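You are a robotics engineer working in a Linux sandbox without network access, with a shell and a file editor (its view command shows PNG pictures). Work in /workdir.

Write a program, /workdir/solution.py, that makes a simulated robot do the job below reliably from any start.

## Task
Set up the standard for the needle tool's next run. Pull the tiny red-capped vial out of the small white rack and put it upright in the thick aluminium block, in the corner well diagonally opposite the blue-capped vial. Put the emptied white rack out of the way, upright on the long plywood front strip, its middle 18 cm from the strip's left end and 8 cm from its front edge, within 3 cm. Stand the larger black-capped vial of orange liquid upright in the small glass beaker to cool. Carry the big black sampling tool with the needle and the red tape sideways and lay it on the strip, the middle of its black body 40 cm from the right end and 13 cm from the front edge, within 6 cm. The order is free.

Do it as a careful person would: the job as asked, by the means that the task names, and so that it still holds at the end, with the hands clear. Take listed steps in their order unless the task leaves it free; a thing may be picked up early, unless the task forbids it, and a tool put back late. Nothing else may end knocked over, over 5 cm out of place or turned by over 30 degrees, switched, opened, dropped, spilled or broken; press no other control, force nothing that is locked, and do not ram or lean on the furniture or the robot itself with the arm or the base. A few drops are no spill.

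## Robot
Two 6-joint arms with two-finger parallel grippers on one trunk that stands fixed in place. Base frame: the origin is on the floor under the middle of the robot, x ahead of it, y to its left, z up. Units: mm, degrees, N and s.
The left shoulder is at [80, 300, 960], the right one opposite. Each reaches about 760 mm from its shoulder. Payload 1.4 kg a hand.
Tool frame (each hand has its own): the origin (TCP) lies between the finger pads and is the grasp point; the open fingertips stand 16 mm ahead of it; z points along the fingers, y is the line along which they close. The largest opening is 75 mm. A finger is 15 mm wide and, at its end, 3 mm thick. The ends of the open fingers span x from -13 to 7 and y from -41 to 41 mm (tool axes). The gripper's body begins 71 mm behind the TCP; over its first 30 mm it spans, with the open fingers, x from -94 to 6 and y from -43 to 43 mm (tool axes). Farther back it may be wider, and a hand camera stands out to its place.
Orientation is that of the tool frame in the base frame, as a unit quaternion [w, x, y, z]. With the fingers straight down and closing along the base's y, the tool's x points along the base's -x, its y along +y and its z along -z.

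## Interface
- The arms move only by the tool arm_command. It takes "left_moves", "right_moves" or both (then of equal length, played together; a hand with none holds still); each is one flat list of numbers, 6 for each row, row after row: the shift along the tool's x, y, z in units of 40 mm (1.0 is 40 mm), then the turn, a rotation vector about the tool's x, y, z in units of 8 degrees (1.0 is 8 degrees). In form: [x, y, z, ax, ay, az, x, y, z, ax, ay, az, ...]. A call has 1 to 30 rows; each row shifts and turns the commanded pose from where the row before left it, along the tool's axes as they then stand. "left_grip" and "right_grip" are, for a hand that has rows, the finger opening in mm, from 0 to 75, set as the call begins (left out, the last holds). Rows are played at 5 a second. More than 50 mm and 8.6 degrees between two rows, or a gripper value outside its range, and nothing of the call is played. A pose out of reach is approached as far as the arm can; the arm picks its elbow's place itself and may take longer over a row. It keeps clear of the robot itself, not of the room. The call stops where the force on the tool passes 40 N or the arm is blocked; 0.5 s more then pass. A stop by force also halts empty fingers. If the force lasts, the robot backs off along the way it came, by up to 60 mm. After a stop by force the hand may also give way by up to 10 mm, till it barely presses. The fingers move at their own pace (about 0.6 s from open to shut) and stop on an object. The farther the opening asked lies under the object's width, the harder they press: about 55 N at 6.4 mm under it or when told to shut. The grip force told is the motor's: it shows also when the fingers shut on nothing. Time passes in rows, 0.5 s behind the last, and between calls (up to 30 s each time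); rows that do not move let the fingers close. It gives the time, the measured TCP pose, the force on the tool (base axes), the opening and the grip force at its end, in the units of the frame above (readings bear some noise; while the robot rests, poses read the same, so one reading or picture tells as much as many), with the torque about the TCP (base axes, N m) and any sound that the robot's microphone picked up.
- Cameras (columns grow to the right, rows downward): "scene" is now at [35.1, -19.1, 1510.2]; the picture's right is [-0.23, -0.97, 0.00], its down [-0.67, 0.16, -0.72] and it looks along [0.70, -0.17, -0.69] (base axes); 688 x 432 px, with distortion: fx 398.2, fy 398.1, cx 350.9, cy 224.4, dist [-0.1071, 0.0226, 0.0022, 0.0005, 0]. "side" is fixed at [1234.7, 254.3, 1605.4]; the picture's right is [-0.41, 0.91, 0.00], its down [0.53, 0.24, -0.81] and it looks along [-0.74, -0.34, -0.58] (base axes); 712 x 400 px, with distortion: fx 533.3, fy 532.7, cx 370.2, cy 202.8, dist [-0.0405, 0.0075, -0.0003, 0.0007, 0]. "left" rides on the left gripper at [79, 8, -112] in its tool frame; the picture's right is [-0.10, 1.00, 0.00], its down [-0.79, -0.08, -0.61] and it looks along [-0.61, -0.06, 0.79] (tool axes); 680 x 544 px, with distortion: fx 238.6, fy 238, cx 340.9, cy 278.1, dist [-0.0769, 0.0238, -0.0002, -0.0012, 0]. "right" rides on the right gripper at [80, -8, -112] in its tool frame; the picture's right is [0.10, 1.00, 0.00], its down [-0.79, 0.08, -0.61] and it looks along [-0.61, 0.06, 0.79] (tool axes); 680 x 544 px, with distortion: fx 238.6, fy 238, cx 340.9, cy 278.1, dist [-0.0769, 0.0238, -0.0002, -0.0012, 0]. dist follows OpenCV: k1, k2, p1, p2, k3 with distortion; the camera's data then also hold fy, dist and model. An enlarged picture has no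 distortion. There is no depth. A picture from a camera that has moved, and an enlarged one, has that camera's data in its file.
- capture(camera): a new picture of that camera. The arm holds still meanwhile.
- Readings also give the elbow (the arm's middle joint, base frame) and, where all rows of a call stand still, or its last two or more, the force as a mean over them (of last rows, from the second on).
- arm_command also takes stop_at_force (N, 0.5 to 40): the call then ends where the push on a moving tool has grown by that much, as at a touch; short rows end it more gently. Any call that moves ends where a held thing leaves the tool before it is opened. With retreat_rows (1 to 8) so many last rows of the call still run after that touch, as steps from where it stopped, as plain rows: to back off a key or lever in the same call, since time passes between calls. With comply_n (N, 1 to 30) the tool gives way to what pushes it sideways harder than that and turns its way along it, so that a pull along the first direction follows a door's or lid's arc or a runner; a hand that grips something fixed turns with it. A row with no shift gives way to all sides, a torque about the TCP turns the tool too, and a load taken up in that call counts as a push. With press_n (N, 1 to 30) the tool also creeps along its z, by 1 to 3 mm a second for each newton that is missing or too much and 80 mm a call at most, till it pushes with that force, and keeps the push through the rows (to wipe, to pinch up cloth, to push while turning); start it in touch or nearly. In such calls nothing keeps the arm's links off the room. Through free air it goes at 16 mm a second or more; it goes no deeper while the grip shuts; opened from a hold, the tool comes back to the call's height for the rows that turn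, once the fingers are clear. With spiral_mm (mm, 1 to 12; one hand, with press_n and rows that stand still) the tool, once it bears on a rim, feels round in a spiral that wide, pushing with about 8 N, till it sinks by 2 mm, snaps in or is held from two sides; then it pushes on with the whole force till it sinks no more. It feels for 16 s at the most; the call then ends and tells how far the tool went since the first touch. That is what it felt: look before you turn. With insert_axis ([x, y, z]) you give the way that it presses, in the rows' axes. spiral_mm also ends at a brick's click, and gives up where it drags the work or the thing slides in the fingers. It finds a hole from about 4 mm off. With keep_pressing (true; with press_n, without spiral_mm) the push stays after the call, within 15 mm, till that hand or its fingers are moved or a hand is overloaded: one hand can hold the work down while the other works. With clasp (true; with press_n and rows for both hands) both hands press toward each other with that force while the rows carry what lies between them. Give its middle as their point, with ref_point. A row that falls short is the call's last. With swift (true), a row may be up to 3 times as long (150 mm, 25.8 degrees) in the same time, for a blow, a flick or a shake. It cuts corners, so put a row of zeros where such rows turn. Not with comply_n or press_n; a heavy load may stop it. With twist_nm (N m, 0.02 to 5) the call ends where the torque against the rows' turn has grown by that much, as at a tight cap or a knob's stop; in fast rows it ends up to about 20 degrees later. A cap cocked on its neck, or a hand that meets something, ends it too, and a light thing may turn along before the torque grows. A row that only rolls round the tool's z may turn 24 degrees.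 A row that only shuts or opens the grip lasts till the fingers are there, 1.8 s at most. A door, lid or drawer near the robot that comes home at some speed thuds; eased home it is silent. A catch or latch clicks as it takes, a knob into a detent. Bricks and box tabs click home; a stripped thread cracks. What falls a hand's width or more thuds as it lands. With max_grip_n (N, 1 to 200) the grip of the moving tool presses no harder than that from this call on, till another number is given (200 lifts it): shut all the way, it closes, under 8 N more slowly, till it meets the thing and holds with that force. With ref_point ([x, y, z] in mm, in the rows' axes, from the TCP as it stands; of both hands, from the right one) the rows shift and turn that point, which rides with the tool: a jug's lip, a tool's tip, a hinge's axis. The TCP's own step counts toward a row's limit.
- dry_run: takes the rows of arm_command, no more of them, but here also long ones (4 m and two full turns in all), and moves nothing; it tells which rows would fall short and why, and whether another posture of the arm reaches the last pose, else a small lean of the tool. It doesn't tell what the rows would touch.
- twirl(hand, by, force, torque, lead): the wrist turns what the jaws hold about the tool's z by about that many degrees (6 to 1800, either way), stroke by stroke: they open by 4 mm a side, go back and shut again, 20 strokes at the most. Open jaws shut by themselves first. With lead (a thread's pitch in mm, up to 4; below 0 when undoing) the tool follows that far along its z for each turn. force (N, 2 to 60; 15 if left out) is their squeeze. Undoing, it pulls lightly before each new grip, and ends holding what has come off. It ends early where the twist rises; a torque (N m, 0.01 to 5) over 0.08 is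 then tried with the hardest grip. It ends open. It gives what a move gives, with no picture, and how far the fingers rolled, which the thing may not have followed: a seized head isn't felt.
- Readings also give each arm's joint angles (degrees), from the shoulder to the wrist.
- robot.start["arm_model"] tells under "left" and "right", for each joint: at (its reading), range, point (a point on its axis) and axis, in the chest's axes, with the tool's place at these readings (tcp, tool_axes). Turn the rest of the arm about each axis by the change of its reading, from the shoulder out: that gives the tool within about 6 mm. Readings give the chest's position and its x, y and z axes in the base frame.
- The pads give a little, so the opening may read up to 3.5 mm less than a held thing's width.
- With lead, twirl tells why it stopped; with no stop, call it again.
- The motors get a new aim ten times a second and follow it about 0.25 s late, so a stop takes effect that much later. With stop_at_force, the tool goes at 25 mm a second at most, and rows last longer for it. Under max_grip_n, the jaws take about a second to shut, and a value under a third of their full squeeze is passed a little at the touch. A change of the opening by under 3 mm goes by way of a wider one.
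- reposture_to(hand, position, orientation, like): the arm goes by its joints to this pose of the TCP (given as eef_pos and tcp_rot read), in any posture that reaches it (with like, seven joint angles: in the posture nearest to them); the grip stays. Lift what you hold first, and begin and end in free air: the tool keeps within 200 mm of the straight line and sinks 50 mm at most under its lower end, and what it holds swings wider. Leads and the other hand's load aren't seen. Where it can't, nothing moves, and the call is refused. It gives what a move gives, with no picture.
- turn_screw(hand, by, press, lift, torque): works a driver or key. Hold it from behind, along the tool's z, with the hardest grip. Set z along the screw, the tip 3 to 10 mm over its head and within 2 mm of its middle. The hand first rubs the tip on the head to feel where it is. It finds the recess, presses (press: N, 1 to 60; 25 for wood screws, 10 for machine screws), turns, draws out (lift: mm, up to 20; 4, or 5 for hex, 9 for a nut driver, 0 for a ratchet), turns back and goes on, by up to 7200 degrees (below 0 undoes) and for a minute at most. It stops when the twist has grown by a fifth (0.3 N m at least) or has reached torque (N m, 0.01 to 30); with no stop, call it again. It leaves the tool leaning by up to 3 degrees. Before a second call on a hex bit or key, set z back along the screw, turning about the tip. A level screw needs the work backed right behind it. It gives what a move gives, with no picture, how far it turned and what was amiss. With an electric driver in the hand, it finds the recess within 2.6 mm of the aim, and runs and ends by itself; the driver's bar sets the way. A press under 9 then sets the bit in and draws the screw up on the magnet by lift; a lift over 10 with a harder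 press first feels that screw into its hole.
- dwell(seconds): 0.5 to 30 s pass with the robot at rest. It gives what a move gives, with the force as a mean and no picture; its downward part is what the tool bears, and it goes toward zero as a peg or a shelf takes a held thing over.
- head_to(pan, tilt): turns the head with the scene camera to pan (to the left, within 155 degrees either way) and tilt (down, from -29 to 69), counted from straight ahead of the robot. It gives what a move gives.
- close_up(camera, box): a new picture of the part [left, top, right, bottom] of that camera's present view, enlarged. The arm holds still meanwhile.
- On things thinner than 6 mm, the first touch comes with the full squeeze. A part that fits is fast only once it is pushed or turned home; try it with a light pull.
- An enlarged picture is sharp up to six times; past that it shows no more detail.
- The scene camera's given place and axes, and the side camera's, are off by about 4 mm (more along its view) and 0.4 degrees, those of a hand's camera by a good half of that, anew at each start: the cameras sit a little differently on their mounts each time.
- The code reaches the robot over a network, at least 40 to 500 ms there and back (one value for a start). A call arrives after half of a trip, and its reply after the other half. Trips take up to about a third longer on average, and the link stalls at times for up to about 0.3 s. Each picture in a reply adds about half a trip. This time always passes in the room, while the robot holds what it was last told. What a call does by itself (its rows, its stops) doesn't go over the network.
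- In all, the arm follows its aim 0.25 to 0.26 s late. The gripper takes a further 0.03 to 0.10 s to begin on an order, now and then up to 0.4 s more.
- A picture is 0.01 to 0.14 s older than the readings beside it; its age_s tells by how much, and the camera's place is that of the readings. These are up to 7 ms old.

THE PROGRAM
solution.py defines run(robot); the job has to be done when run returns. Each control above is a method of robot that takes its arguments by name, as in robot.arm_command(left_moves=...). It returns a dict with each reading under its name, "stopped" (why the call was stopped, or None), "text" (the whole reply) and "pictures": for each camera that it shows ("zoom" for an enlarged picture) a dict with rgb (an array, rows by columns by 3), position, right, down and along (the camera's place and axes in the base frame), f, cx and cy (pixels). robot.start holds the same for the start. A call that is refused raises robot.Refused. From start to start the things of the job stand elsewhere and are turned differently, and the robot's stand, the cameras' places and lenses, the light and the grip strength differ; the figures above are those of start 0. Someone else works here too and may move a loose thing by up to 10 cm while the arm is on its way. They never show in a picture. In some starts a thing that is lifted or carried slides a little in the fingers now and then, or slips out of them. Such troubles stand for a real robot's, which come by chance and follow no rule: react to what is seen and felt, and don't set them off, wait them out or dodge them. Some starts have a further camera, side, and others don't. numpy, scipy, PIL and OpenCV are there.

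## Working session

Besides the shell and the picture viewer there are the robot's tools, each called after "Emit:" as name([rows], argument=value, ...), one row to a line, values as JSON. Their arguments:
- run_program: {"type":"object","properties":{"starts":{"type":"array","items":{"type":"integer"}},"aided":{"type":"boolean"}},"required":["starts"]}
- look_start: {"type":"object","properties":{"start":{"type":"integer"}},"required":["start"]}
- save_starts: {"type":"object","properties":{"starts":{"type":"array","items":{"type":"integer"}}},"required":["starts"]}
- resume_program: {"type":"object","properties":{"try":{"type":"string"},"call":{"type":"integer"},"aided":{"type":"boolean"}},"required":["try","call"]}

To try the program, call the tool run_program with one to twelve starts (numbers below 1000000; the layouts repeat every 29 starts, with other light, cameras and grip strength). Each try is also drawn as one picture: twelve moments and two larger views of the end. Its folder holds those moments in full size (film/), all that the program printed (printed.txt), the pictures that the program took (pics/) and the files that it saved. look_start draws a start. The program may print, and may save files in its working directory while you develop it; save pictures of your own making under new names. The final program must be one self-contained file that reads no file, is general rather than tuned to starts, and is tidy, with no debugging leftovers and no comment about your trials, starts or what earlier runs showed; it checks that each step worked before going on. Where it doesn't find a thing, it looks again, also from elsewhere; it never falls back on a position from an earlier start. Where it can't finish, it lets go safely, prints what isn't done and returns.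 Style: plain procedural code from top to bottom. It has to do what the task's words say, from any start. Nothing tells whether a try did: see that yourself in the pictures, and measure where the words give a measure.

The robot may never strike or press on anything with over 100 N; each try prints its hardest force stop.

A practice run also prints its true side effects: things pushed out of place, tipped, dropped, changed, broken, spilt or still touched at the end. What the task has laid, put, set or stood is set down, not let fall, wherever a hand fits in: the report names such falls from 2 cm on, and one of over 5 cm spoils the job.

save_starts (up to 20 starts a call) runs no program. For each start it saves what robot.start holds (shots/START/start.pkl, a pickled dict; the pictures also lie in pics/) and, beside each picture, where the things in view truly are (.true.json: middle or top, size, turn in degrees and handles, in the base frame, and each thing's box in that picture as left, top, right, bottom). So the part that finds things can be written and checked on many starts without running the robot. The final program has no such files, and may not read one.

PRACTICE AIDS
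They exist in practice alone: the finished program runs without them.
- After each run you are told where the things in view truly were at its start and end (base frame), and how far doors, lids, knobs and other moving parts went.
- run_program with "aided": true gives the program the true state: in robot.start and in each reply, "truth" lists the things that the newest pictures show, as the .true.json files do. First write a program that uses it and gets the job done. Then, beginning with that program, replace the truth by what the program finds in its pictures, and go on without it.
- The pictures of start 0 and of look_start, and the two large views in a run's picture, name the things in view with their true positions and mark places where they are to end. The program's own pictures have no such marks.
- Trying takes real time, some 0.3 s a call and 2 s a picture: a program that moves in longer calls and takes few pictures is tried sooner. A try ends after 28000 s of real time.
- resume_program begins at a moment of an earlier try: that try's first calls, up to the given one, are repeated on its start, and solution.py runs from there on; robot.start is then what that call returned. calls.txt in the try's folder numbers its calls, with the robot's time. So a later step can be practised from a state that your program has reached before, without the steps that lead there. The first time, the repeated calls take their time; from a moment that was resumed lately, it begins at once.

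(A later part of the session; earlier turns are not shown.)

```bash
cd /workdir; ls; wc -l src/*.py; cat build.sh; cat src/a_head.py src/b_geom.py
```

```text
__pycache__
build.sh
e4.py
lib.py
mont.py
off.py
old
pics
runs
shots
solution.py
src
start0
t1.py
t2.py
t3.py
t4.py
t5.py
tabl.py
   15 src/a_head.py
  117 src/b_geom.py
   92 src/c_move.py
  139 src/d_cam.py
   86 src/e_models.py
  140 src/f_match.py
   64 src/g_find.py
   93 src/h_plan.py
   27 src/y_debug.py
  773 total
#!/bin/bash
# build.sh [experiment file]
cd /workdir; cat src/[a-x]_*.py src/y_debug.py ${1:-src/z_run.py} > solution.py; python -m py_compile solution.py && wc -l solution.py
from types import SimpleNamespace

import cv2
import numpy as np
from scipy.optimize import least_squares
from scipy.spatial.transform import Rotation

TABLE = 907.0
UP = np.array([0.0, 0.0, 1.0])
state = SimpleNamespace(robot=None, reading=None, arms={}, things={}, strip=None)


class Trouble(Exception):
    """A step did not work out."""


# ---------------------------------------------------------------- geometry

def turn(vector):
    return Rotation.from_rotvec(np.radians(vector)).as_matrix()


def turn_of(matrix):
    return np.degrees(Rotation.from_matrix(matrix).as_rotvec())


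def yawed(angle):
    return turn([0, 0, angle])


def wrapped(angle, period=360):
    return (angle + period / 2) % period - period / 2


def hand_axes(lean, heading, roll=0):
    """Fingers leaning forward from straight down, pointing along a heading, rolled about themselves."""
    return yawed(heading) @ turn([0, 180 - lean, 0]) @ yawed(roll)


def place(points, pose):
    """Points of a thing's own frame in the base frame, for a pose (x, y, yaw)."""
    return np.asarray(points, float) @ yawed(pose[2]).T + [pose[0], pose[1], 0]


# ---------------------------------------------------------------- arm model

UPPER_ARM, FOREARM, WRIST_LINK, ELBOW_STRAIGHT = 264.0, 252.2, 74.1, 13.75
WRIST_TO_TCP = np.array([43.9, 0.0, 166.2])
JOINT_LOW = np.array([-100, -80, 22, -84, -84, -115])
JOINT_HIGH = np.array([100, 110, 165, 84, 84, 115])
STIFFNESS = np.array([80, 80, 80, 10, 10, 10.0])
SKEW_SPREAD = np.array([0.6, 0.9, 0.9, 1.2, 1.5, 1.5])
MAX_STRETCH = 508.0


def forward(arm, joints):
    """TCP and tool axes for the joints: swing, shoulder, elbow, wrist pitch, yaw and roll."""
    swing, shoulder, elbow, pitch, yaw, roll = np.radians(joints)
    out = np.array([np.cos(swing), np.sin(swing), 0])
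    side = np.array([-np.sin(swing), np.cos(swing), 0])
    upper, fore, last = (np.sin(a) * out + np.cos(a) * UP for a in (
        shoulder, shoulder + elbow - np.radians(ELBOW_STRAIGHT), shoulder + elbow + pitch))
    z = np.cos(yaw) * last + np.sin(yaw) * side
    x = np.cross(side, last)
    x = np.cos(roll) * x + np.sin(roll) * np.cross(z, x)
    axes = np.c_[x, np.cross(z, x), z]
    wrist = arm.root + 20 * out + UPPER_ARM * upper + FOREARM * fore + WRIST_LINK * last
    return wrist + axes @ WRIST_TO_TCP, axes


def inverse(arm, tcp, axes):
    """Joints for a tool pose, and how far the arm stretches for it."""
    wrist = tcp - axes @ WRIST_TO_TCP - arm.root
    swing = np.arctan2(wrist[1], wrist[0])
    out = np.array([np.cos(swing), np.sin(swing), 0])
    side = np.array([-np.sin(swing), np.cos(swing), 0])
    x, z = axes[:, 0], axes[:, 2]
    last = np.arctan2(z @ out, z[2]) % (2 * np.pi)
    ahead = wrist @ out - 20 - WRIST_LINK * np.sin(last)
    above = wrist[2] - WRIST_LINK * np.cos(last)
    stretch = np.hypot(ahead, above)
    bend = np.arccos(np.clip((stretch ** 2 - UPPER_ARM ** 2 - FOREARM ** 2) / (2 * UPPER_ARM * FOREARM), -1, 1))
    shoulder = np.arctan2(ahead, above) - np.arctan2(FOREARM * np.sin(bend), UPPER_ARM + FOREARM * np.cos(bend))
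    elbow = bend + np.radians(ELBOW_STRAIGHT)
    unrolled = np.cos(last) * out - np.sin(last) * UP
    roll = np.arctan2(np.cross(unrolled, x) @ z, unrolled @ x)
    return np.degrees([swing, shoulder, elbow, last - shoulder - elbow, np.arcsin(z @ side), roll]), stretch


def jacobian(arm, joints, point=(0, 0, 0)):
    """Shift (mm) of a point given in tool axes, and turn (degrees) of the tool, per degree of each joint."""
    tcp, axes = forward(arm, joints)
    moved = [forward(arm, joints + 0.01 * unit) for unit in np.eye(6)]
    return np.array([np.r_[p - tcp + (a - axes) @ point, turn_of(a @ axes.T)] for p, a in moved]).T / 0.01


def reachable(arm, tcp, axes, limit=MAX_STRETCH):
    joints, stretch = inverse(arm, tcp - arm.shift, axes)
    return stretch <= limit and np.all(joints > JOINT_LOW) and np.all(joints < JOINT_HIGH)


def read_pose(arm):
    w, x, y, z = state.reading[arm.name + '_tcp_rot']
    return np.array(state.reading[arm.name + '_eef_pos']), Rotation.from_quat([x, y, z, w]).as_matrix()


def read_joints(arm):
    return inverse(arm, *read_pose(arm))[0]


def true_pose(arm):
    """The read pose, corrected by what the hand camera has shown of the joints' skew and the hand's place."""
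    tcp, axes = forward(arm, read_joints(arm) + arm.skew)
    return tcp + arm.shift, axes


def joints_for(arm, tcp, axes):
    if not reachable(arm, tcp, axes, MAX_STRETCH + 5):
        raise Trouble('a pose is out of reach')
    return inverse(arm, tcp - arm.shift, axes)[0] - arm.skew


def opening(arm):
    return state.reading[arm.name + '_opening']


def new_arm(name, side):
    arm = SimpleNamespace(name=name, side=side, root=np.array(state.reading['chest position']) + [60, 300 * side, 0],
                          skew=np.zeros(6), shift=np.zeros(3), trim=np.zeros(6))
    arm.command = read_pose(arm)
    return arm
```

```bash
cd /workdir; cat src/c_move.py src/d_cam.py
```

```text
# ---------------------------------------------------------------- moving

def commanded_joints(arm):
    return inverse(arm, *arm.command)[0]


def play(arm, path, grip=None, **options):
    """Command one row for each set of joints. Tells whether the rows ran without a stop."""
    if grip is not None:
        options[arm.name + '_grip'] = float(grip)
    for first in range(0, len(path), 30):
        rows = []
        for joints in path[first:first + 30]:
            (tcp, axes), (last_tcp, last_axes) = forward(arm, joints), arm.command
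            rows += [*(last_axes.T @ (tcp - last_tcp) / 40), *(turn_of(last_axes.T @ axes) / 8)]
            arm.command = tcp, axes
        state.reading = state.robot.arm_command(**{arm.name + '_moves': [float(v) for v in rows]}, **options)
        log('play', arm.name, path[-1], read_joints(arm), state.reading)  #DEBUG
        if state.reading['stopped']:
            say('STOP', arm.name, state.reading['stopped'][:110])  #DEBUG
            arm.command = read_pose(arm)
            arm.trim = np.zeros(6)
            return False
    return True


def run_through(arm, waypoints, pace, grip=None, **options):
    """Move through joint waypoints at an even pace (mm a row)."""
    points = np.array([commanded_joints(arm), *waypoints])
    poses = [forward(arm, joints) for joints in points]
    lengths = [max(np.linalg.norm(p - q), 7 * np.abs(j - k).max(), 6 * np.linalg.norm(turn_of(a.T @ b)), 1e-6)
               for (p, a), (q, b), j, k in zip(poses, poses[1:], points, points[1:])]
    along = np.r_[0, np.cumsum(lengths)]
    stations = np.linspace(0, along[-1], int(along[-1] / pace) + 2)[1:]
    return play(arm, np.array([np.interp(stations, along, column) for column in points.T]).T, grip, **options)


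def line(arm, start, end):
    """Joint waypoints along a straight line between two tool poses."""
    (p, a), (q, b) = start, end
    joints_for(arm, q, b)
    shares = np.linspace(0, 1, int(np.linalg.norm(q - p) / 15) + 2)[1:]
    return [inverse(arm, p + s * (q - p) - arm.shift, a @ turn(s * turn_of(a.T @ b)))[0] - arm.skew for s in shares]


def move(arm, tcp, axes, pace=12, grip=None):
    if not run_through(arm, np.array(line(arm, true_pose(arm), (tcp, axes))) + arm.trim, pace, grip):
        raise Trouble('the arm was stopped on its way')


def swing(arm, joints, grip=None):
    if not run_through(arm, [joints + arm.trim], 32, grip):
        raise Trouble('the arm was stopped on its way')


def set_grip(arm, width, **options):
    play(arm, [commanded_joints(arm)] * 5, width, **options)


def settle(arm, tcp, axes, tolerance=1.2, tries=6):
    """Work off the soft joints' sag and friction, until the TCP is where it should be."""
    goal = joints_for(arm, tcp, axes)
    limit = np.array([1.0, 2.0, 2.0, 3.0, 2.5, 2.5])
    for attempt in range(tries):
        joints = read_joints(arm)
        miss = tcp - true_pose(arm)[0]
        if np.linalg.norm(miss) < tolerance and np.abs(goal - joints)[3:].max() < 1.2:
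            break
        step = goal - joints
        if np.abs(step[3:]).max() < 1.2 and attempt:
            lever = jacobian(arm, joints)[:3, :3]
            step = np.r_[np.linalg.solve(lever.T @ lever + 0.1 * np.eye(3), lever.T @ miss), 0, 0, 0]
        arm.trim = np.clip(commanded_joints(arm) + step - goal, -limit, limit)
        run_through(arm, [goal + arm.trim], 12)
    say('settle', attempt, tcp - true_pose(arm)[0], arm.trim, level=2)  #DEBUG


def go(arm, tcp, axes, pace=12, grip=None, tolerance=1.2, tries=6):
    move(arm, tcp, axes, pace, grip)
    settle(arm, tcp, axes, tolerance, tries)


def folded(swing_angle):
    return np.array([swing_angle, -20, 110, 45, 0, 0.0])


def park(arm):
    """Fold the arm above the height of the bench, then swing it out of the head camera's view."""
    swing(arm, folded(read_joints(arm)[0]))
    swing(arm, folded(60 * arm.side), grip=75)


# ---------------------------------------------------------------- cameras

def as_view(picture):
    """A picture with its camera as the readings give it."""
    return SimpleNamespace(
        rgb=picture['rgb'], position=np.array(picture['position'], float),
        axes=np.array([picture['right'], picture['down'], picture['along']], float),
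        focal=np.array([picture['f'], picture.get('fy', picture['f'])]),
        centre=np.array([picture['cx'], picture['cy']]), dist=np.array(picture.get('dist', np.zeros(5)), float))


def project(view, points):
    seen = (points - view.position) @ view.axes.T
    flat = seen[..., :2] / np.maximum(seen[..., 2:], 1.0)
    if view.dist.any():
        k1, k2, p1, p2 = view.dist[:4]
        square = np.minimum((flat ** 2).sum(-1, keepdims=True), 5.0)
        flat = flat * (1 + k1 * square + k2 * square ** 2 + 2 * (flat @ [p2, p1])[..., None]) + square * [p2, p1]
    return view.centre + view.focal * flat


def lens(view, scale=1.0):
    return np.array([[view.focal[0] * scale, 0, view.centre[0] * scale],
                     [0, view.focal[1] * scale, view.centre[1] * scale], [0, 0, 1]])


def rays(view, pixels):
    flat = cv2.undistortPoints(np.asarray(pixels, float).reshape(-1, 1, 2), lens(view), view.dist).reshape(-1, 2)
    return np.c_[flat, np.ones(len(flat))] @ view.axes


def on_level(view, pixels, height):
    ways = rays(view, pixels)
    return view.position + ways * (height - view.position[2]) / ways[:, 2:]


def straight_edges(view):
    """For each straight edge in a picture, the normal of its plane through the camera, and its length in pixels."""
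    height, width = view.rgb.shape[:2]
    wide = lens(view, 1.5) * [[0.87, 1, 1], [1, 0.87, 1], [1, 1, 1]]
    maps = cv2.initUndistortRectifyMap(lens(view), view.dist, None, wide, (width * 3 // 2, height * 3 // 2), cv2.CV_32FC1)
    grey = (16 * np.sqrt(view.rgb.mean(2))).astype(np.uint8)
    grey = cv2.remap(grey, *maps, cv2.INTER_CUBIC, borderMode=cv2.BORDER_REPLICATE)
    ends = cv2.createLineSegmentDetector().detect(grey)[0].reshape(-1, 2, 2).astype(float)
    length = np.linalg.norm(ends[:, 0] - ends[:, 1], axis=1) / 1.3
    ends = np.dstack([(ends - wide[:2, 2]) / np.diag(wide)[:2], np.ones(ends.shape[:2])])
    x, y = ends.mean(1).T[:2]
    on_gripper = ((abs(x) < 0.8) & (y > 0.15) & (y < 0.9)) | ((abs(x) < 0.4) & (y > 0.8))
    pixels = project(view, view.position + 100 * ends @ view.axes)
    inside = np.all((pixels > -15) & (pixels < [width + 15, height + 15]), axis=(1, 2))
    wanted = (length > 14) & inside & ~(on_gripper & (view.camera != 'scene'))
    normals = np.cross(ends[wanted, 0], ends[wanted, 1]) @ view.axes
    return normals / np.linalg.norm(normals, axis=1, keepdims=True), length[wanted]


def room_turn(view, span):
    """The turn that sets a camera true, from the room's straight edges, which run along the base axes."""
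    normals, length = straight_edges(view)

    def agreement(turns, spread):
        misfit = np.abs(turns.astype(np.float32) @ normals.T.astype(np.float32)).min(1)
        return (np.minimum(length, 60) / (1 + misfit ** 2 / (spread ** 2 + (0.1 / length) ** 2))).sum(1)

    def polished(guess):
        for spread in (0.01, 0.007, 0.005, 0.005, 0.004, 0.004, 0.003, 0.003):
            turned = normals @ guess.T
            axis = np.abs(turned).argmin(1)
            misfit = turned[np.arange(len(axis)), axis]
            slope = np.cross(turned, np.eye(3)[axis])
            noise = np.hypot(spread, 0.12 / length)
            weight = 1 / noise ** 2 / (1 + (misfit / noise) ** 2) ** 2
            normal_matrix = slope.T @ (slope * weight[:, None]) + 100 * np.eye(3)
            guess = turn(-np.degrees(np.linalg.solve(normal_matrix, slope.T @ (weight * misfit)))) @ guess
        return guess

    steps = np.arange(-span, span + 0.1, 0.75)
    turns = turn(np.stack(np.meshgrid(steps, steps, steps), -1).reshape(-1, 3))
    finalists = np.array([polished(guess) for guess in turns[np.argsort(-agreement(turns, 0.008))[:12]]])
    best = finalists[agreement(finalists, 0.003).argmax()]
    for axis in np.eye(3):
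        turns = turn((np.arange(-span, span + 0.1, 0.1) - turn_of(best) @ axis)[:, None] * axis) @ best
        best = polished(turns[agreement(turns, 0.003).argmax()])
    return best


def hand_view(arm, picture):
    """A hand camera's picture, with the camera where it truly is."""
    view = as_view(picture)
    (read_tcp, read_axes), (tcp, axes) = read_pose(arm), true_pose(arm)
    correction = axes @ read_axes.T
    view.position = tcp + correction @ (view.position - read_tcp)
    view.axes = view.axes @ correction.T
    view.camera = arm.name
    return view


def take(camera):
    return seen(state.robot.capture(camera=camera))['pictures'][camera]  #DEBUG
    return state.robot.capture(camera=camera)['pictures'][camera]


def hand_look(arm):
    """Take a picture with the hand camera, and learn the joints' skew from it."""
    picture = take(arm.name)
    error = turn_of(room_turn(hand_view(arm, picture), 3 if arm.skew.any() else 9))
    wanted = turn(error) @ true_pose(arm)[1]
    joints = read_joints(arm)
    for _ in range(2):
        lever = jacobian(arm, joints + arm.skew)[3:] * SKEW_SPREAD
        arm.skew = arm.skew + SKEW_SPREAD * (np.linalg.pinv(lever) @ turn_of(wanted @ true_pose(arm)[1].T))
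    say('look', arm.name, error, arm.skew, level=2)  #DEBUG
    return keep(hand_view(arm, picture))  #DEBUG
    return hand_view(arm, picture)


def head_look(target):
    """Turn the head toward a point and take a picture."""
    way = np.asarray(target, float) - [0, 0, 1500]
    state.robot.head_to(pan=float(np.degrees(np.arctan2(way[1], way[0]))),
                        tilt=float(min(65, np.degrees(np.arctan2(-way[2], np.hypot(way[0], way[1]))))))
    view = as_view(take('scene'))
    view.camera, view.correction = 'scene', np.eye(3)
    return keep(view)  #DEBUG
    return view


def enlarge(view, points, margin=1.1):
    """An enlarged picture, from the camera that took this view, of the part that holds the points."""
    height, width = view.rgb.shape[:2]
    pixels = project(view, np.asarray(points, float))
    low, high = pixels.min(0), pixels.max(0)
    share = np.clip(margin * ((high - low) / [width, height]).max(), 1 / 6, 0.95)
    size = share * np.array([width, height])
    corner = np.clip((low + high - size) / 2, 0, [width, height] - size)
    picture = state.robot.close_up(camera=view.camera, box=[int(v) for v in (*corner, *(corner + size))])['pictures']['zoom']
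    return keep(as_view(picture) if view.camera == 'scene' else hand_view(state.arms[view.camera], picture))  #DEBUG
    return as_view(picture) if view.camera == 'scene' else hand_view(state.arms[view.camera], picture)
```

```bash
cd /workdir; cat src/e_models.py src/f_match.py
```

```text
# ---------------------------------------------------------------- what the things look like
# A thing has marks for the wide search: (colour, spot radius or 0 for an area, full contrast, weight, points),
# and convex parts whose outlines serve the exact fit: (colour, corners, which side of it counts).

def grid(xs, ys, z):
    return np.array([[x, y, z] for x in xs for y in ys], float)


def ring(centre, radius, count=20):
    angles = np.arange(count) * 2 * np.pi / count
    return np.asarray(centre, float) + radius * np.c_[np.cos(angles), np.sin(angles), 0 * angles]


def cylinder(x, y, radius, low, high):
    return np.r_[ring([x, y, low], radius), ring([x, y, high], radius)]


def box(xs, ys, low, high):
    return np.r_[grid(xs, ys, low), grid(xs, ys, high)]


RACK_TOP, BLOCK_TOP, WELL_FLOOR, BEAKER_FLOOR, GLASS_TOP = TABLE + np.array([16, 40, 19, 7, 73])
RED_TOP, SMALL_VIAL = TABLE + 38, 35
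RACK_HOLES = grid(np.arange(-36, 37, 18), (-18, 0, 18), RACK_TOP)
WELLS = grid(np.arange(-27, 28, 18), np.arange(-45, 46, 18), BLOCK_TOP)
TOOL_SCREWS = np.array([[39.7, -149.6, 35], [-21, -149.6, 35], [59.4, 81.8, 35], [19.2, -84.4, 41],
                        [-27.2, -79.5, 41], [0, -22, 69], [0, 16.2, 69]]) + TABLE * UP
TOOL_TAPE = np.array([[-5.1, -120.8, 34], [-13.1, -145.7, 34], [-46.4, -119.2, 34], [-46.4, -150, 34]]) + TABLE * UP
TOOL_MIDDLE = np.array([10, -34, TABLE + 17.0])
STRIP_LENGTH, STRIP_DEPTH = 1280, 300

ALL_ROUND, NEAR_SIDE, FAR_SIDE = (-1, 1), (0.1, 1), (-1, -0.7)


def strip_end(side):
    """The strip seen from the front corner of its left (1) or right (-1) end."""
    inward = -side * np.array([10, 60, 150, 250, 350])
    return SimpleNamespace(
        yaws=np.arange(-4, 5, 2), likeness=0.55, share=0.5,
        marks=[('wood', 0, 1, 1, grid((10, 60, 120), inward[:2], TABLE)), ('wood', 0, 1, 1, grid([8], inward, TABLE - 30)),
               ('wood', 0, 1, -1, grid((20, 60, 120), (12 * side, 40 * side), TABLE)),
               ('wood', 0, 1, -1, grid([-10], inward, TABLE - 35))],
        parts=[('wood', box((0, STRIP_DEPTH), (0, -side * STRIP_LENGTH), TABLE - 35, TABLE), ALL_ROUND)])


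TOOL_DARK = np.r_[grid((-38, 58), (-105, -60, -15, 30, 78), TABLE + 34), grid((15, 58), [-146], TABLE + 34),
                  grid((-38, 10, 58), (-146, 78), TABLE + 5)]
TOOL_BESIDE = np.concatenate([grid(xs, ys, z) for z in (TABLE, TABLE + 34)
                              for xs, ys in (((-58, 78), (-140, -110, 75)), ((-35, 20), (-168, 100)))])
TOOL_RED = grid((-40, -20), (-140, -127), TABLE + 34)
TOOL_BODY = [('dark', box((-46.5, 66), (-156, 88), TABLE, TABLE + 34), ALL_ROUND)]
TOOL_DETAILS = [('light', cylinder(u, v, 2.7, z - 0.8, z + 0.3), ALL_ROUND) for u, v, z in TOOL_SCREWS]
LOOKS = {
    'left end': strip_end(1),
    'right end': strip_end(-1),
    'rack': SimpleNamespace(
        yaws=np.arange(-90, 90, 3), likeness=0.55, share=0.55,
        marks=[('dark', 6, 0.35, 1, RACK_HOLES),
               ('blue', 0, 0.3, 1, grid((-45, -9, 9, 45), (-27, -9, 9, 27), RACK_TOP)),
               ('blue', 0, 0.3, -1, np.r_[grid((-40, 0, 40), (-42, 42), TABLE + 8), grid((-62, 62), (-20, 0, 20), TABLE + 8)])],
        parts=[('dark', ring(hole, 6.3), ALL_ROUND) for hole in RACK_HOLES]),
    'block': SimpleNamespace(
        yaws=np.arange(-90, 90, 3), likeness=0.55, share=0.35,
        marks=[('dark', 6, 0.3, 1, WELLS),
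               ('dark', 6, 0.3, -0.4, np.r_[grid((-45, 45), (-45, -9, 9, 45), BLOCK_TOP), grid((-27, 27), (-63, 63), BLOCK_TOP)])],
        parts=[part for well in WELLS for part in (
            ('dark', ring(well, 6.9), NEAR_SIDE), ('light', ring(well, 6.9), FAR_SIDE),
            ('dark', ring(well - 0.8 * UP, 6.3), FAR_SIDE))]),
    'orange vial': SimpleNamespace(
        yaws=[0], likeness=0.28, share=0.4,
        marks=[('dark', 11, 1.5, 1, [[0, 0, GLASS_TOP - 6]]), ('orange', 11, 0.9, 1, [[0, 0, TABLE + 30]])],
        parts=[('dark', cylinder(0, 0, 10.5, GLASS_TOP - 12.5, GLASS_TOP), ALL_ROUND),
               ('orange', cylinder(0, 0, 10.2, TABLE + 24.6, TABLE + 34), ALL_ROUND)]),
    'beaker': SimpleNamespace(
        yaws=[0], likeness=0.5, share=0.45,
        marks=[('dark', 3, 0.2, 1, ring([0, 0, GLASS_TOP], 29, 16)),
               ('olive', 0, 0.15, 2, np.r_[ring([0, 0, BEAKER_FLOOR], 21, 12), ring([0, 0, BEAKER_FLOOR], 10, 4)]),
               ('bare', 0, 1, 1, ring([0, 0, BEAKER_FLOOR], 36, 16)),
               ('olive', 0, 0.15, -1, ring([0, 0, BEAKER_FLOOR], 36, 16))],
        parts=[('dark', ring([0, 0, BEAKER_FLOOR], 24.7, 32), ALL_ROUND)]),
    'tool': SimpleNamespace(
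        yaws=np.arange(-180, 180, 3), likeness=0.5, share=0.35, parts=TOOL_BODY,
        marks=[('dark', 0, 1.3, 1, TOOL_DARK), ('dark', 0, 1.3, -1, TOOL_BESIDE), ('red', 0, 0.6, 1, TOOL_RED)]),
}


# ---------------------------------------------------------------- finding things in pictures

def colour(view, name):
    """How strongly each pixel has a colour, as a log ratio to the plywood in the same picture."""
    if not hasattr(view, 'tints'):
        logs = np.log(cv2.GaussianBlur(view.rgb.astype(np.float32), (0, 0), 0.7) + 15)
        sample = logs[::4, ::4].reshape(-1, 3)
        warm = sample[(abs(sample[:, 0] - sample[:, 2] - 0.45) < 0.25) & (abs(sample[:, 0] - sample[:, 1] - 0.13) < 0.12)]
        wood = np.median(warm[warm[:, 1] >= np.median(warm[:, 1])], 0) if len(warm) > 50 else np.log([205, 185, 140])
        red, green, blue = np.moveaxis(logs - wood.astype(np.float32), 2, 0)
        light = (red + green + blue) / 3
        unlike = np.hypot(red - green, 0.8 * (green - blue))
        view.tints = {'light': light, 'dark': -light, 'red': red - green, 'orange': red - blue, 'blue': blue - red,
                      'wood': np.clip(1.3 - 5 * unlike - np.maximum(abs(light) - 0.5, 0) * 2, 0, 1),
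                      'bare': np.clip(2 - 8 * abs(light), 0, 1) * (unlike < 0.2),
                      'olive': np.clip(np.minimum(-light - 0.08, 1.0 + light), 0, 1) * (unlike < 0.2)}
    return view.tints[name]


def sampled(image, pixels, outside=0.0):
    pixels = pixels.astype(np.float32)
    return cv2.remap(image, pixels[..., 0], pixels[..., 1], cv2.INTER_LINEAR, borderValue=outside)


def mark_map(view, tint, radius, full, plane, step):
    """How well each point of a level plane shows a mark, from -1 to 1."""
    flat = sampled(colour(view, tint), project(view, plane))
    if not radius:
        return np.clip(flat / full, 0, 1)
    reach = int(1.5 * radius / step) + 1
    distance = step * np.hypot(*np.mgrid[-reach:reach + 1, -reach:reach + 1])
    inner, outer = distance <= 0.8 * radius, (distance > 1.1 * radius) & (distance <= 1.5 * radius + step / 2)
    return np.clip(cv2.filter2D(flat, -1, inner / inner.sum() - outer / outer.sum()) / full, -1, 1)


def search(view, marks, xs, ys, yaws, step=2.0, rise=0.0):
    """The best pose (x, y, yaw) of a thing within ranges of x and y, and its score from 0 to 1."""
    margin = int(max(np.linalg.norm(np.array(mark[4])[:, :2], axis=1).max() + 2 * mark[1] for mark in marks) / step) + 2
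    rows, columns = int((xs[1] - xs[0]) / step) + 1, int((ys[1] - ys[0]) / step) + 1
    x, y = np.meshgrid(xs[0] + step * np.arange(-margin, rows + margin),
                       ys[0] + step * np.arange(-margin, columns + margin), indexing='ij')
    layers = []
    for tint, radius, full, weight, points in marks:
        points = np.array(points, float)
        for height in np.unique(points[:, 2]):
            plane = np.dstack([x, y, np.full_like(x, height - rise)])
            layers.append((weight / len(points) * mark_map(view, tint, radius, full, plane, step), points[points[:, 2] == height]))
    best = -np.inf, None
    for yaw in yaws:
        score = np.zeros((rows, columns), np.float32)
        for layer, points in layers:
            for i, j in np.rint(place(points, (0, 0, yaw))[:, :2] / step).astype(int) + margin:
                score += layer[i:i + rows, j:j + columns]
        i, j = np.unravel_index(score.argmax(), score.shape)
        if score[i, j] > best[0]:
            best = score[i, j], np.array([xs[0] + step * i, ys[0] + step * j, yaw])
    return best[1], best[0] / sum(max(mark[3], 0) for mark in marks)


def outline(view, corners, facing, pose, rise):
    """Points along the outline of a convex part in a picture, in the thing's frame, with their outward normals."""
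    pixels = project(view, place(corners, pose) - rise * UP)
    hull = cv2.convexHull(pixels.astype(np.float32), returnPoints=False)[:, 0]
    points, normals = [], []
    for a, b in zip(hull, np.roll(hull, -1)):
        side = pixels[b] - pixels[a]
        count = int(min(np.linalg.norm(side) / 9, 150)) + 1
        shares = (np.arange(count)[:, None] + 0.5) / count
        points += list(corners[a] + shares * (corners[b] - corners[a]))
        normals += [np.array([side[1], -side[0]]) / max(np.linalg.norm(side), 1e-6)] * count
    points, normals = np.array(points), np.array(normals)
    middle = corners.mean(0)
    toward = ((view.position - place(middle, pose)) @ yawed(pose[2]))[:2]
    outward = (points - middle)[:, :2]
    cosine = outward @ toward / (np.linalg.norm(outward, axis=1) * np.linalg.norm(toward) + 1e-9)
    wanted = (cosine >= facing[0]) & (cosine <= facing[1])
    return points[wanted], normals[wanted]


def align(view, parts, pose, span, step):
    """The shift of a thing, within a span, at which its outlines show the most contrast."""
    steps = np.arange(-span, span + 0.1, step, dtype=np.float32)
    shifts = np.stack(np.meshgrid(steps, steps, steps[abs(steps) < 25]), -1).reshape(-1, len(steps), 1, 3)
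    score = -2e-5 * (shifts[..., 0, :] ** 2).sum(-1)
    for tint, corners, facing in parts:
        points, normals = outline(view, corners, facing, pose, 0)
        some = np.linspace(0, len(points) - 1, min(len(points), max(3, 120 // len(parts)))).astype(int)
        pixels = project(view, place(points[some], pose) + shifts).reshape(len(shifts), -1, 2)
        across = np.tile(normals[some], (len(steps), 1)) * 0.9 * view.focal[0] / np.linalg.norm(place(corners[0], pose) - view.position)
        contrast = sampled(colour(view, tint), pixels - across) - sampled(colour(view, tint), pixels + across)
        score += np.clip(contrast / 0.4, -0.5, 1).reshape(*score.shape, -1).mean(-1) / len(parts)
    return shifts.reshape(-1, 3)[score.argmax()]


def edges(view, parts, pose, rise, reach):
    """Near each outline point, the place where the part's colour falls off most steeply."""
    found = []
    steps = np.linspace(-1, 1, 41)
    height, width = view.rgb.shape[:2]
    for tint, corners, facing in parts:
        points, normals = outline(view, corners, facing, pose, rise)
        if not len(points):
            continue
        there = place(points, pose) - rise * UP
        pixels = project(view, there)
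        scale = view.focal[0] / np.maximum((there - view.position) @ view.axes[2], 20)
        span = np.maximum(reach * scale, 3)
        track = pixels[:, None] + (steps[:, None] * span[:, None, None]) * normals[:, None]
        fall = sampled(colour(view, tint), track - 1.2 * normals[:, None]) - sampled(colour(view, tint), track + 1.2 * normals[:, None])
        peak = (fall * (1 - 0.5 * steps ** 2)).argmax(1)
        near = np.maximum(fall - 0.7 * fall[np.arange(len(peak)), peak, None], 0) * (abs(steps - steps[peak, None]) * span[:, None] < 3)
        shift = span * (near @ steps) / (near.sum(1) + 1e-9)
        inside = np.all((track > 2) & (track < [width - 3, height - 3]), axis=(1, 2))
        found.append(np.c_[points, normals, pixels + shift[:, None] * normals, scale, fall.max(1)][inside])
    return np.concatenate(found)


def fit(view, parts, pose, rise=0.0, free=(1, 1, 1, 1), reaches=(3, 2, 1.2, 1)):
    """Fit the parts' outlines to the picture. Gives the pose, the camera's missing height, and the share that fits."""
    values, free = np.r_[pose, rise].astype(float), np.array(free, bool)
    share = 0.0
    for reach in reaches:
        found = edges(view, parts, values[:3], values[3], reach)
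        if len(found) < 12:
            return values[:3], values[3], 0.0
        points, normals, pixels, scale, strength = found[:, :3], found[:, 3:5], found[:, 5:7], found[:, 7], found[:, 8]
        weight = np.clip(strength / 0.15, 0, 1)

        def misfit(change):
            trial = values.copy()
            trial[free] += change
            gaps = ((project(view, place(points, trial) - trial[3] * UP) - pixels) * normals).sum(1)
            return gaps / np.maximum(0.2 * reach * scale, 0.6)

        change = least_squares(lambda c: np.r_[np.sqrt(weight) * misfit(c), 0.1 * c], np.zeros(free.sum()), loss='cauchy').x
        share = np.mean((abs(misfit(change)) < 2) & (strength > 0.06))
        values[free] += change
    return values[:3], values[3], share
```

```bash
cd /workdir; cat src/g_find.py src/h_plan.py src/y_debug.py; cat t5.py; cat off.py; cat t1.py | head -50
```

```text
# ---------------------------------------------------------------- where the things are

def extent(parts, pose):
    return place(np.concatenate([corners for _, corners, _ in parts]), pose)


def find_in(view, name, xs, ys):
    """Search a head camera's view for a thing, then measure it in an enlarged picture. Gives its pose or None."""
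    look = LOOKS[name]
    turns = len(look.yaws) > 1
    pose, score = search(view, look.marks, xs, ys, look.yaws, 3.0 if name == 'tool' or 'end' in name else 2.0)
    pose, _, share = fit(view, look.parts, pose, free=(1, 1, turns, 0), reaches=(3, 2) if len(look.parts) > 2 else (8, 5, 3))
    say('find', name, pose, float(score), float(share))  #DEBUG
    return pose if score > look.likeness and share > look.share else None


def find(name):
    """Look for a thing with the head camera, from a few directions, and note its pose."""
    if 'end' in name:
        side = 1 if name == 'left end' else -1
        xs, ys, aims = (250, 800), sorted((250 * side, 1050 * side)), (500 * side, 700 * side, 300 * side)
    else:
        left, right = state.things['left end'], state.things['right end']
        xs, ys = (left[0], left[0] + STRIP_DEPTH), (right[1], left[1])
        aims = np.array([0, 200, -200, 400]) + state.things.get(name, (0, -200 if name == 'tool' else 200))[1]
    for aim in aims:
        pose = find_in(head_look([600, aim, TABLE]), name, xs, ys)
        if pose is not None:
            state.things[name] = pose
            return pose
    raise Trouble('the %s is not to be seen' % name)


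def sight(arm, name, parts=None, wide=False):
    """See a thing with the hand camera, and learn from it where the hand truly is. Gives the enlarged view."""
    pose, look = state.things[name], LOOKS[name]
    parts = parts or look.parts
    free = (1, 1, len(look.yaws) > 1, name != 'beaker')
    view = hand_look(arm)
    shift = align(view, parts + (TOOL_BODY if name == 'tool' else []), pose, *((36, 2) if wide else (7, 1)))
    if name == 'beaker':
        way = place([0, 0, BEAKER_FLOOR], pose) + shift - view.position
        shift = shift - way * shift[2] / way[2]
    seen_at, rise, _ = fit(view, parts, pose + [shift[0], shift[1], 0], -shift[2], free, (2, 1.5))
    corners = extent(parts, seen_at) - rise * UP
    view = enlarge(view, np.r_[corners, corners + 25 * UP] if name in ('rack', 'block') else corners, 1.15)
    seen_at, rise, share = fit(view, parts, seen_at, rise, free, (2, 1.2, 1, 0.7))
    correction = np.r_[pose[:2] - seen_at[:2], rise]
    say('sight', name, correction, 'yaw %.1f' % (seen_at[2] - pose[2]), float(share), 'shift', arm.shift + correction)  #DEBUG
    if share < look.share or np.abs((arm.shift + correction)[:2]).max() > 30:
        raise Trouble('the %s is not where it was' % name)
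    arm.shift = arm.shift + correction
    view.position = view.position + correction
    pose[2] = seen_at[2]
    return view


def strongest(view, tint, points):
    """Which of the points shows a colour most, and how strongly."""
    around = np.asarray(points)[:, None] + ring([0, 0, 0], 4.5, 12)
    strength = np.median(sampled(colour(view, tint), project(view, around)), axis=1)
    return strength.argmax(), strength.max()


# ---------------------------------------------------------------- choosing how to hold the hand

# Outlines on the table as rounded boxes: middle (x, y), half sizes (x, y), rounding, and the top's height.
BULK = {
    'rack': [(0, 0, 49, 31, 0, RACK_TOP)],
    'block': [(0, 0, 43, 64, 0, BLOCK_TOP)],
    'orange vial': [(0, 0, 0, 0, 11, GLASS_TOP)],
    'beaker': [(0, 0, 0, 0, 33, GLASS_TOP + 7)],
    'tool': [(10, -34, 57, 122, 0, TABLE + 41), (0, 0, 43, 56, 0, TABLE + 70), (63, -63, 33, 13, 0, TABLE + 56),
             (-64, 20, 18, 45, 0, TABLE + 35), (51, -205, 0, 50, 4, TABLE + 25)],
}


def hand_spheres(arm, width):
    """The parts of the hand that hang lowest, as spheres (x, y, z, radius) in tool axes."""
    fingers = [(x, side * (width / 2 + thick), z, 1) for side in (-1, 1)
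               for z, bulge, back in ((16, 3, -6), (0, 7, -22), (-20, 15, -42), (-40, 24, -56), (-60, 28, -56))
               for thick in (0, bulge) for x in (6, back)]
    body = [(x, y, z, 2) for x in (6, -45, -94) for y in (-43, 0, 43) for z in (-71, -101)]
    stalk = [(x, 8 * arm.side * x / 87, -126, 7) for x in (20, 40, 60)]
    return np.array(fingers + body + stalk + [(87, 8 * arm.side, -122, 18)], float)


def gap_to(points, name):
    local = (points - place([0, 0, 0], state.things[name])) @ yawed(state.things[name][2])
    gaps = []
    for x, y, half_x, half_y, rounding, top in BULK[name]:
        beside = np.linalg.norm(np.maximum(abs(local[:, :2] - [x, y]) - [half_x, half_y], 0), axis=1) - rounding
        above = local[:, 2] - top
        gaps.append(np.where((beside > 0) & (above > 0), np.hypot(beside, above), np.maximum(beside, above)))
    return np.min(gaps, 0)


def clearance(arm, tcp, axes, width, target):
    """How far the hand keeps from the strip and from all things; its fingers may come close to the target."""
    spheres = hand_spheres(arm, width)
    points, behind = tcp + spheres[:, :3] @ axes.T, spheres[:, 2] < -50
    gaps = [(np.maximum(points[:, 2] - TABLE, state.things['left end'][0] - points[:, 0]) - spheres[:, 3])[behind]]
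    for name in BULK:
        if name in state.things:
            gaps.append((gap_to(points, name) - spheres[:, 3])[behind | (name != target)])
    return np.concatenate(gaps).min()


def sight_line(arm, tcp, axes, point):
    """How far the hand camera's line of sight to a point passes from the beaker."""
    camera = tcp + axes @ [79, 8 * arm.side, -112]
    return gap_to(camera + np.linspace(0, 1, 20)[:, None] * (point - camera), 'beaker').min()


def bearing(arm, point):
    return np.degrees(np.arctan2(point[1] - arm.root[1], point[0] - arm.root[0]))


def best_heading(arm, point, held_at, lean, width, target, headings=None):
    """The heading that suits best to bring a point of the hand to a point in the room, and how well it suits."""
    best = -np.inf, None
    straight = bearing(arm, point)
    for heading in straight + np.arange(-48, 49, 2) if headings is None else headings:
        axes = hand_axes(lean, heading)
        tcp = point - axes @ held_at
        if reachable(arm, tcp, axes, MAX_STRETCH - 3) and reachable(arm, tcp + 20 * UP, axes, MAX_STRETCH + 2):
            merit = min(clearance(arm, tcp, axes, width, target), 16) - 0.06 * abs(heading - straight)
            if target == 'block':
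                merit += 0.4 * min(sight_line(arm, tcp + 20 * UP, axes, point - 11 * UP), 16)
            best = max(best, (merit, heading), key=lambda entry: entry[0])
    return best[1], best[0]


def best_hold(arm, visits, held_at, width, leans):
    """One lean of the fingers for all visits (point, target, headings or None), and a heading for each visit."""
    options = []
    for lean in leans:
        choices = [best_heading(arm, point, held_at, lean, width, target, headings) for point, target, headings in visits]
        merits = [merit for _, merit in choices]
        options.append((min(merits) + 0.3 * sum(merits) - 0.1 * abs(lean - 45), lean, [heading for heading, _ in choices]))
    merit, lean, headings = max(options, key=lambda entry: entry[0])
    say('hold', lean, headings, float(merit))  #DEBUG
    if not np.isfinite(merit):
        raise Trouble('the %s is out of reach' % ' or the '.join(visit[1] for visit in visits))
    return lean, headings


def within_reach(arm, tcp, axes):
    """The same pose, with the fingers leaning forward as much more as the arm needs to get there."""
    across = np.cross(axes[:, 2], UP)
    for extra in range(25):
        leaned = turn(extra * across / np.linalg.norm(across)) @ axes
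        if reachable(arm, tcp, leaned):
            return tcp, leaned
    raise Trouble('a pose is out of reach')


import pickle
np.set_printoptions(precision=1, suppress=True, linewidth=200)
DBG = SimpleNamespace(n=0, tag='', truth={})
def say(*a, level=1):
    s = ' '.join('%.2f' % x if isinstance(x, float) else str(x) for x in a)
    open('log.txt', 'a').write('%.0f %s\n' % (state.reading['clock'], s))
    if level == 0: print(s)
def log(kind, name, cmd, meas, r):
    seen(r)
    open('moves.txt', 'a').write('%.1f %s off %s q %s tcp %s op %.1f %.0f F %s %s\n' % (r['clock'], name[0], np.array2string(cmd - meas, precision=2), np.array2string(meas, precision=2), r[name + '_eef_pos'], r[name + '_opening'], r[name + '_grip_force'], r[name + '_wrist_force'], (r['stopped'] or '')[:60] + str(r.get('sound') or '')))
def truth(name=None):
    for t in (state.robot.start.get('truth') or []) if not DBG.truth else []: DBG.truth[t['name']] = t
    return DBG.truth if name is None else DBG.truth.get(name)
def seen(r):
    truth()
    for t in r.get('truth') or []: DBG.truth[t['name']] = t
    return r
def keep(view):
    d = dict(vars(view)); d['rgb'] = cv2.imencode('.png', view.rgb[:, :, ::-1])[1]; d['truth'] = dict(truth()); d['clock'] = state.reading['clock']
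    d['arms'] = {k: dict(vars(a), pose=true_pose(a), opening=opening(a)) for k, a in state.arms.items()}; d['things'] = dict(state.things)
    pickle.dump(d, open('v%03d_%s_%s.pkl' % (DBG.n, DBG.tag, getattr(view, 'camera', 'scene') + ('' if view.dist.any() else 'Z')), 'wb')); say('view', DBG.n, DBG.tag, level=2); DBG.n += 1
    return view
def start(robot):
    state.robot, state.reading = robot, robot.start
    state.arms = {'left': new_arm('left', 1), 'right': new_arm('right', -1)}
    return state.arms['left'], state.arms['right']
exec(open('off.py').read())
import json
state.reading={'chest position':[0,0,960]}
L=SimpleNamespace(name='left',side=1,root=np.array([60,300,960.]),shift=np.zeros(3),skew=np.zeros(6))
for k in range(29):
    T={t['name']:t for t in json.load(open('shots/%d/pics/000_scene.true.json'%k))['things']}
    c=lambda n:np.array(T[n].get('centre') or T[n]['top'])
    w=c('front right well of the vial block'); t=T['needle sampling tool']
    state.things={'left end':np.r_[w[:2]+[-133,455],0],'block':np.r_[w[:2]+[27,45],0],'rack':np.r_[c('white vial rack')[:2],0],'beaker':np.r_[c('small beaker')[:2],0],'orange vial':np.r_[c('reaction vial')[:2],0],
       'tool':np.r_[place([10.2,56.6,0],[*t['centre'][:2],t['yaw']])[:2],t['yaw']]}
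    s='%2d'%k
    def show(visits,held,width,leans):
        global s
        lean,H=best_hold(L,visits,np.array(held),width,leans); s+=' | %d'%lean
        for (p,tg,_),h in zip(visits,H):
            A=hand_axes(lean,h); s+=' (%+3.0f c%2.0f%s)'%(h-bearing(L,p),clearance(L,p-A@held,A,width,tg),' s%.0f'%sight_line(L,p-A@held+20*UP,A,p-11*UP) if tg=='block' else '')
    show([(np.r_[c('reaction vial')[:2],974.5],'orange vial',None),(np.r_[c('small beaker')[:2],981.5],'beaker',None)],[1,0,8],40,range(34,60,3))
    del state.things['orange vial']
    show([(np.r_[c('white vial rack')[:2]+[-36,18],942],'rack',None),(np.r_[w[:2],958],'block',None)],[1.5,0,9],30,range(40,68,2))
    show([(np.r_[c('white vial rack')[:2]+[-20,0],912],'rack',[0]),(np.r_[state.things['left end'][:2]+[60,-180],912],'rack',[0])],[6,0,16],75,range(30,62,2))
    print(s)
# offline helpers
import glob,pickle,sys,os
_src=''.join(open(f).read() for f in sorted(glob.glob('/workdir/src/[a-x]_*.py')))
exec(compile(_src,'src','exec'))
np.set_printoptions(precision=1,suppress=True,linewidth=200)
def say(*a,level=1): pass
def keep(v): return v
def lv(f):
    d=pickle.load(open(f,'rb')); d['rgb']=cv2.imdecode(d['rgb'],1)[:,:,::-1].copy(); d['file']=f; return SimpleNamespace(**d)
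def views(pat): return [lv(f) for f in sorted(glob.glob(pat))]
def tc(v,n):
    t=v.truth[n]; return np.array(t.get('centre') or t['top'],float)
def mont(ims,cols,out='/tmp/m.png',s=1.0,names=None):
    ims=[cv2.resize(i if i.ndim==3 else cv2.cvtColor(i,cv2.COLOR_GRAY2RGB),None,fx=s,fy=s,interpolation=cv2.INTER_AREA if s<1 else cv2.INTER_CUBIC) for i in ims]
    H=max(i.shape[0] for i in ims); W=max(i.shape[1] for i in ims); M=np.zeros((H*((len(ims)-1)//cols+1),W*cols,3),np.uint8)
    for k,i in enumerate(ims):
        y,x=k//cols*H,k%cols*W; M[y:y+i.shape[0],x:x+i.shape[1]]=i
        if names: cv2.putText(M,str(names[k]),(x+3,y+14),0,0.45,(255,255,0),1)
    cv2.imwrite(out,M[:,:,::-1])
def dots(v,P,col=(0,255,0),im=None):
    im=v.rgb.copy() if im is None else im
    for u,w in project(v,np.asarray(P,float).reshape(-1,3)):
        if abs(u)<5000 and abs(w)<5000: cv2.circle(im,(int(round(u*16)),int(round(w*16))),14,col,-1,cv2.LINE_AA,4)
    return im
def short(v): return v.file.split('runs/')[-1].replace('start','s').replace('.pkl','')
DBG=SimpleNamespace()
exec(open('off.py').read())
import time
TN={'rack':'white vial rack','block':'front right well of the vial block','orange vial':'reaction vial','beaker':'small beaker','tool':'needle sampling tool','left end':'plywood front strip','right end':'plywood front strip'}
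def tpose(v,n):
    t=v.truth[TN[n]]; c=tc(v,TN[n])
    if n=='tool': return np.r_[place([10.2,56.6,0],[c[0],c[1],t['yaw']])[:2],t['yaw']]
    if n=='block': return np.r_[c[:2]+[27,45],0]
    if n=='left end': return np.r_[c[:2]+[-131,635],0]
    if n=='right end': return np.r_[c[:2]+[-131,-645],0]
    return np.r_[c[:2],0 if n!='rack' else t['yaw']+90]
def draw(v,parts,pose,rise,im=None):
    im=v.rgb.copy() if im is None else im
    for t,c,f in parts: dots(v,place(outline(v,c,f,pose,rise)[0],pose)-rise*UP,im=im)
    return im
if __name__=='__main__':
  for d in sorted(glob.glob('runs/0[01][09]*')):
    A,B=views(d+'/v00[05]*'); s=d[5:]
    for v in (A,B):
        E=room_turn(v,2); v.axes=v.axes@E.T; s+=' E%s'%turn_of(E)
    print(s)
    for n,v in [('strip',A),('strip',B),('rack',A),('block',A),('orange vial',A),('beaker',A),('tool',B)]:
        t0=time.time(); L=LOOKS[n]; T=tpose(v,n)
        if n=='strip': p,sc=search(v,L.marks,(300,700),(-350,150),L.yaws,4)
        else: p,sc=search(v,L.marks,(T[0]-200,T[0]+200),(-500,620),L.yaws,3 if n=='tool' else 2)
        q,r,sh=fit(v,L.parts,p,free=(1,1,len(L.yaws)>1,0),reaches=(8,5,3) if n in('strip','tool') else (3,2))
        print('   %-12s'%n,p-T,'%.2f'%sc,q-T,'%.2f %.1fs'%(sh,time.time()-t0))
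```

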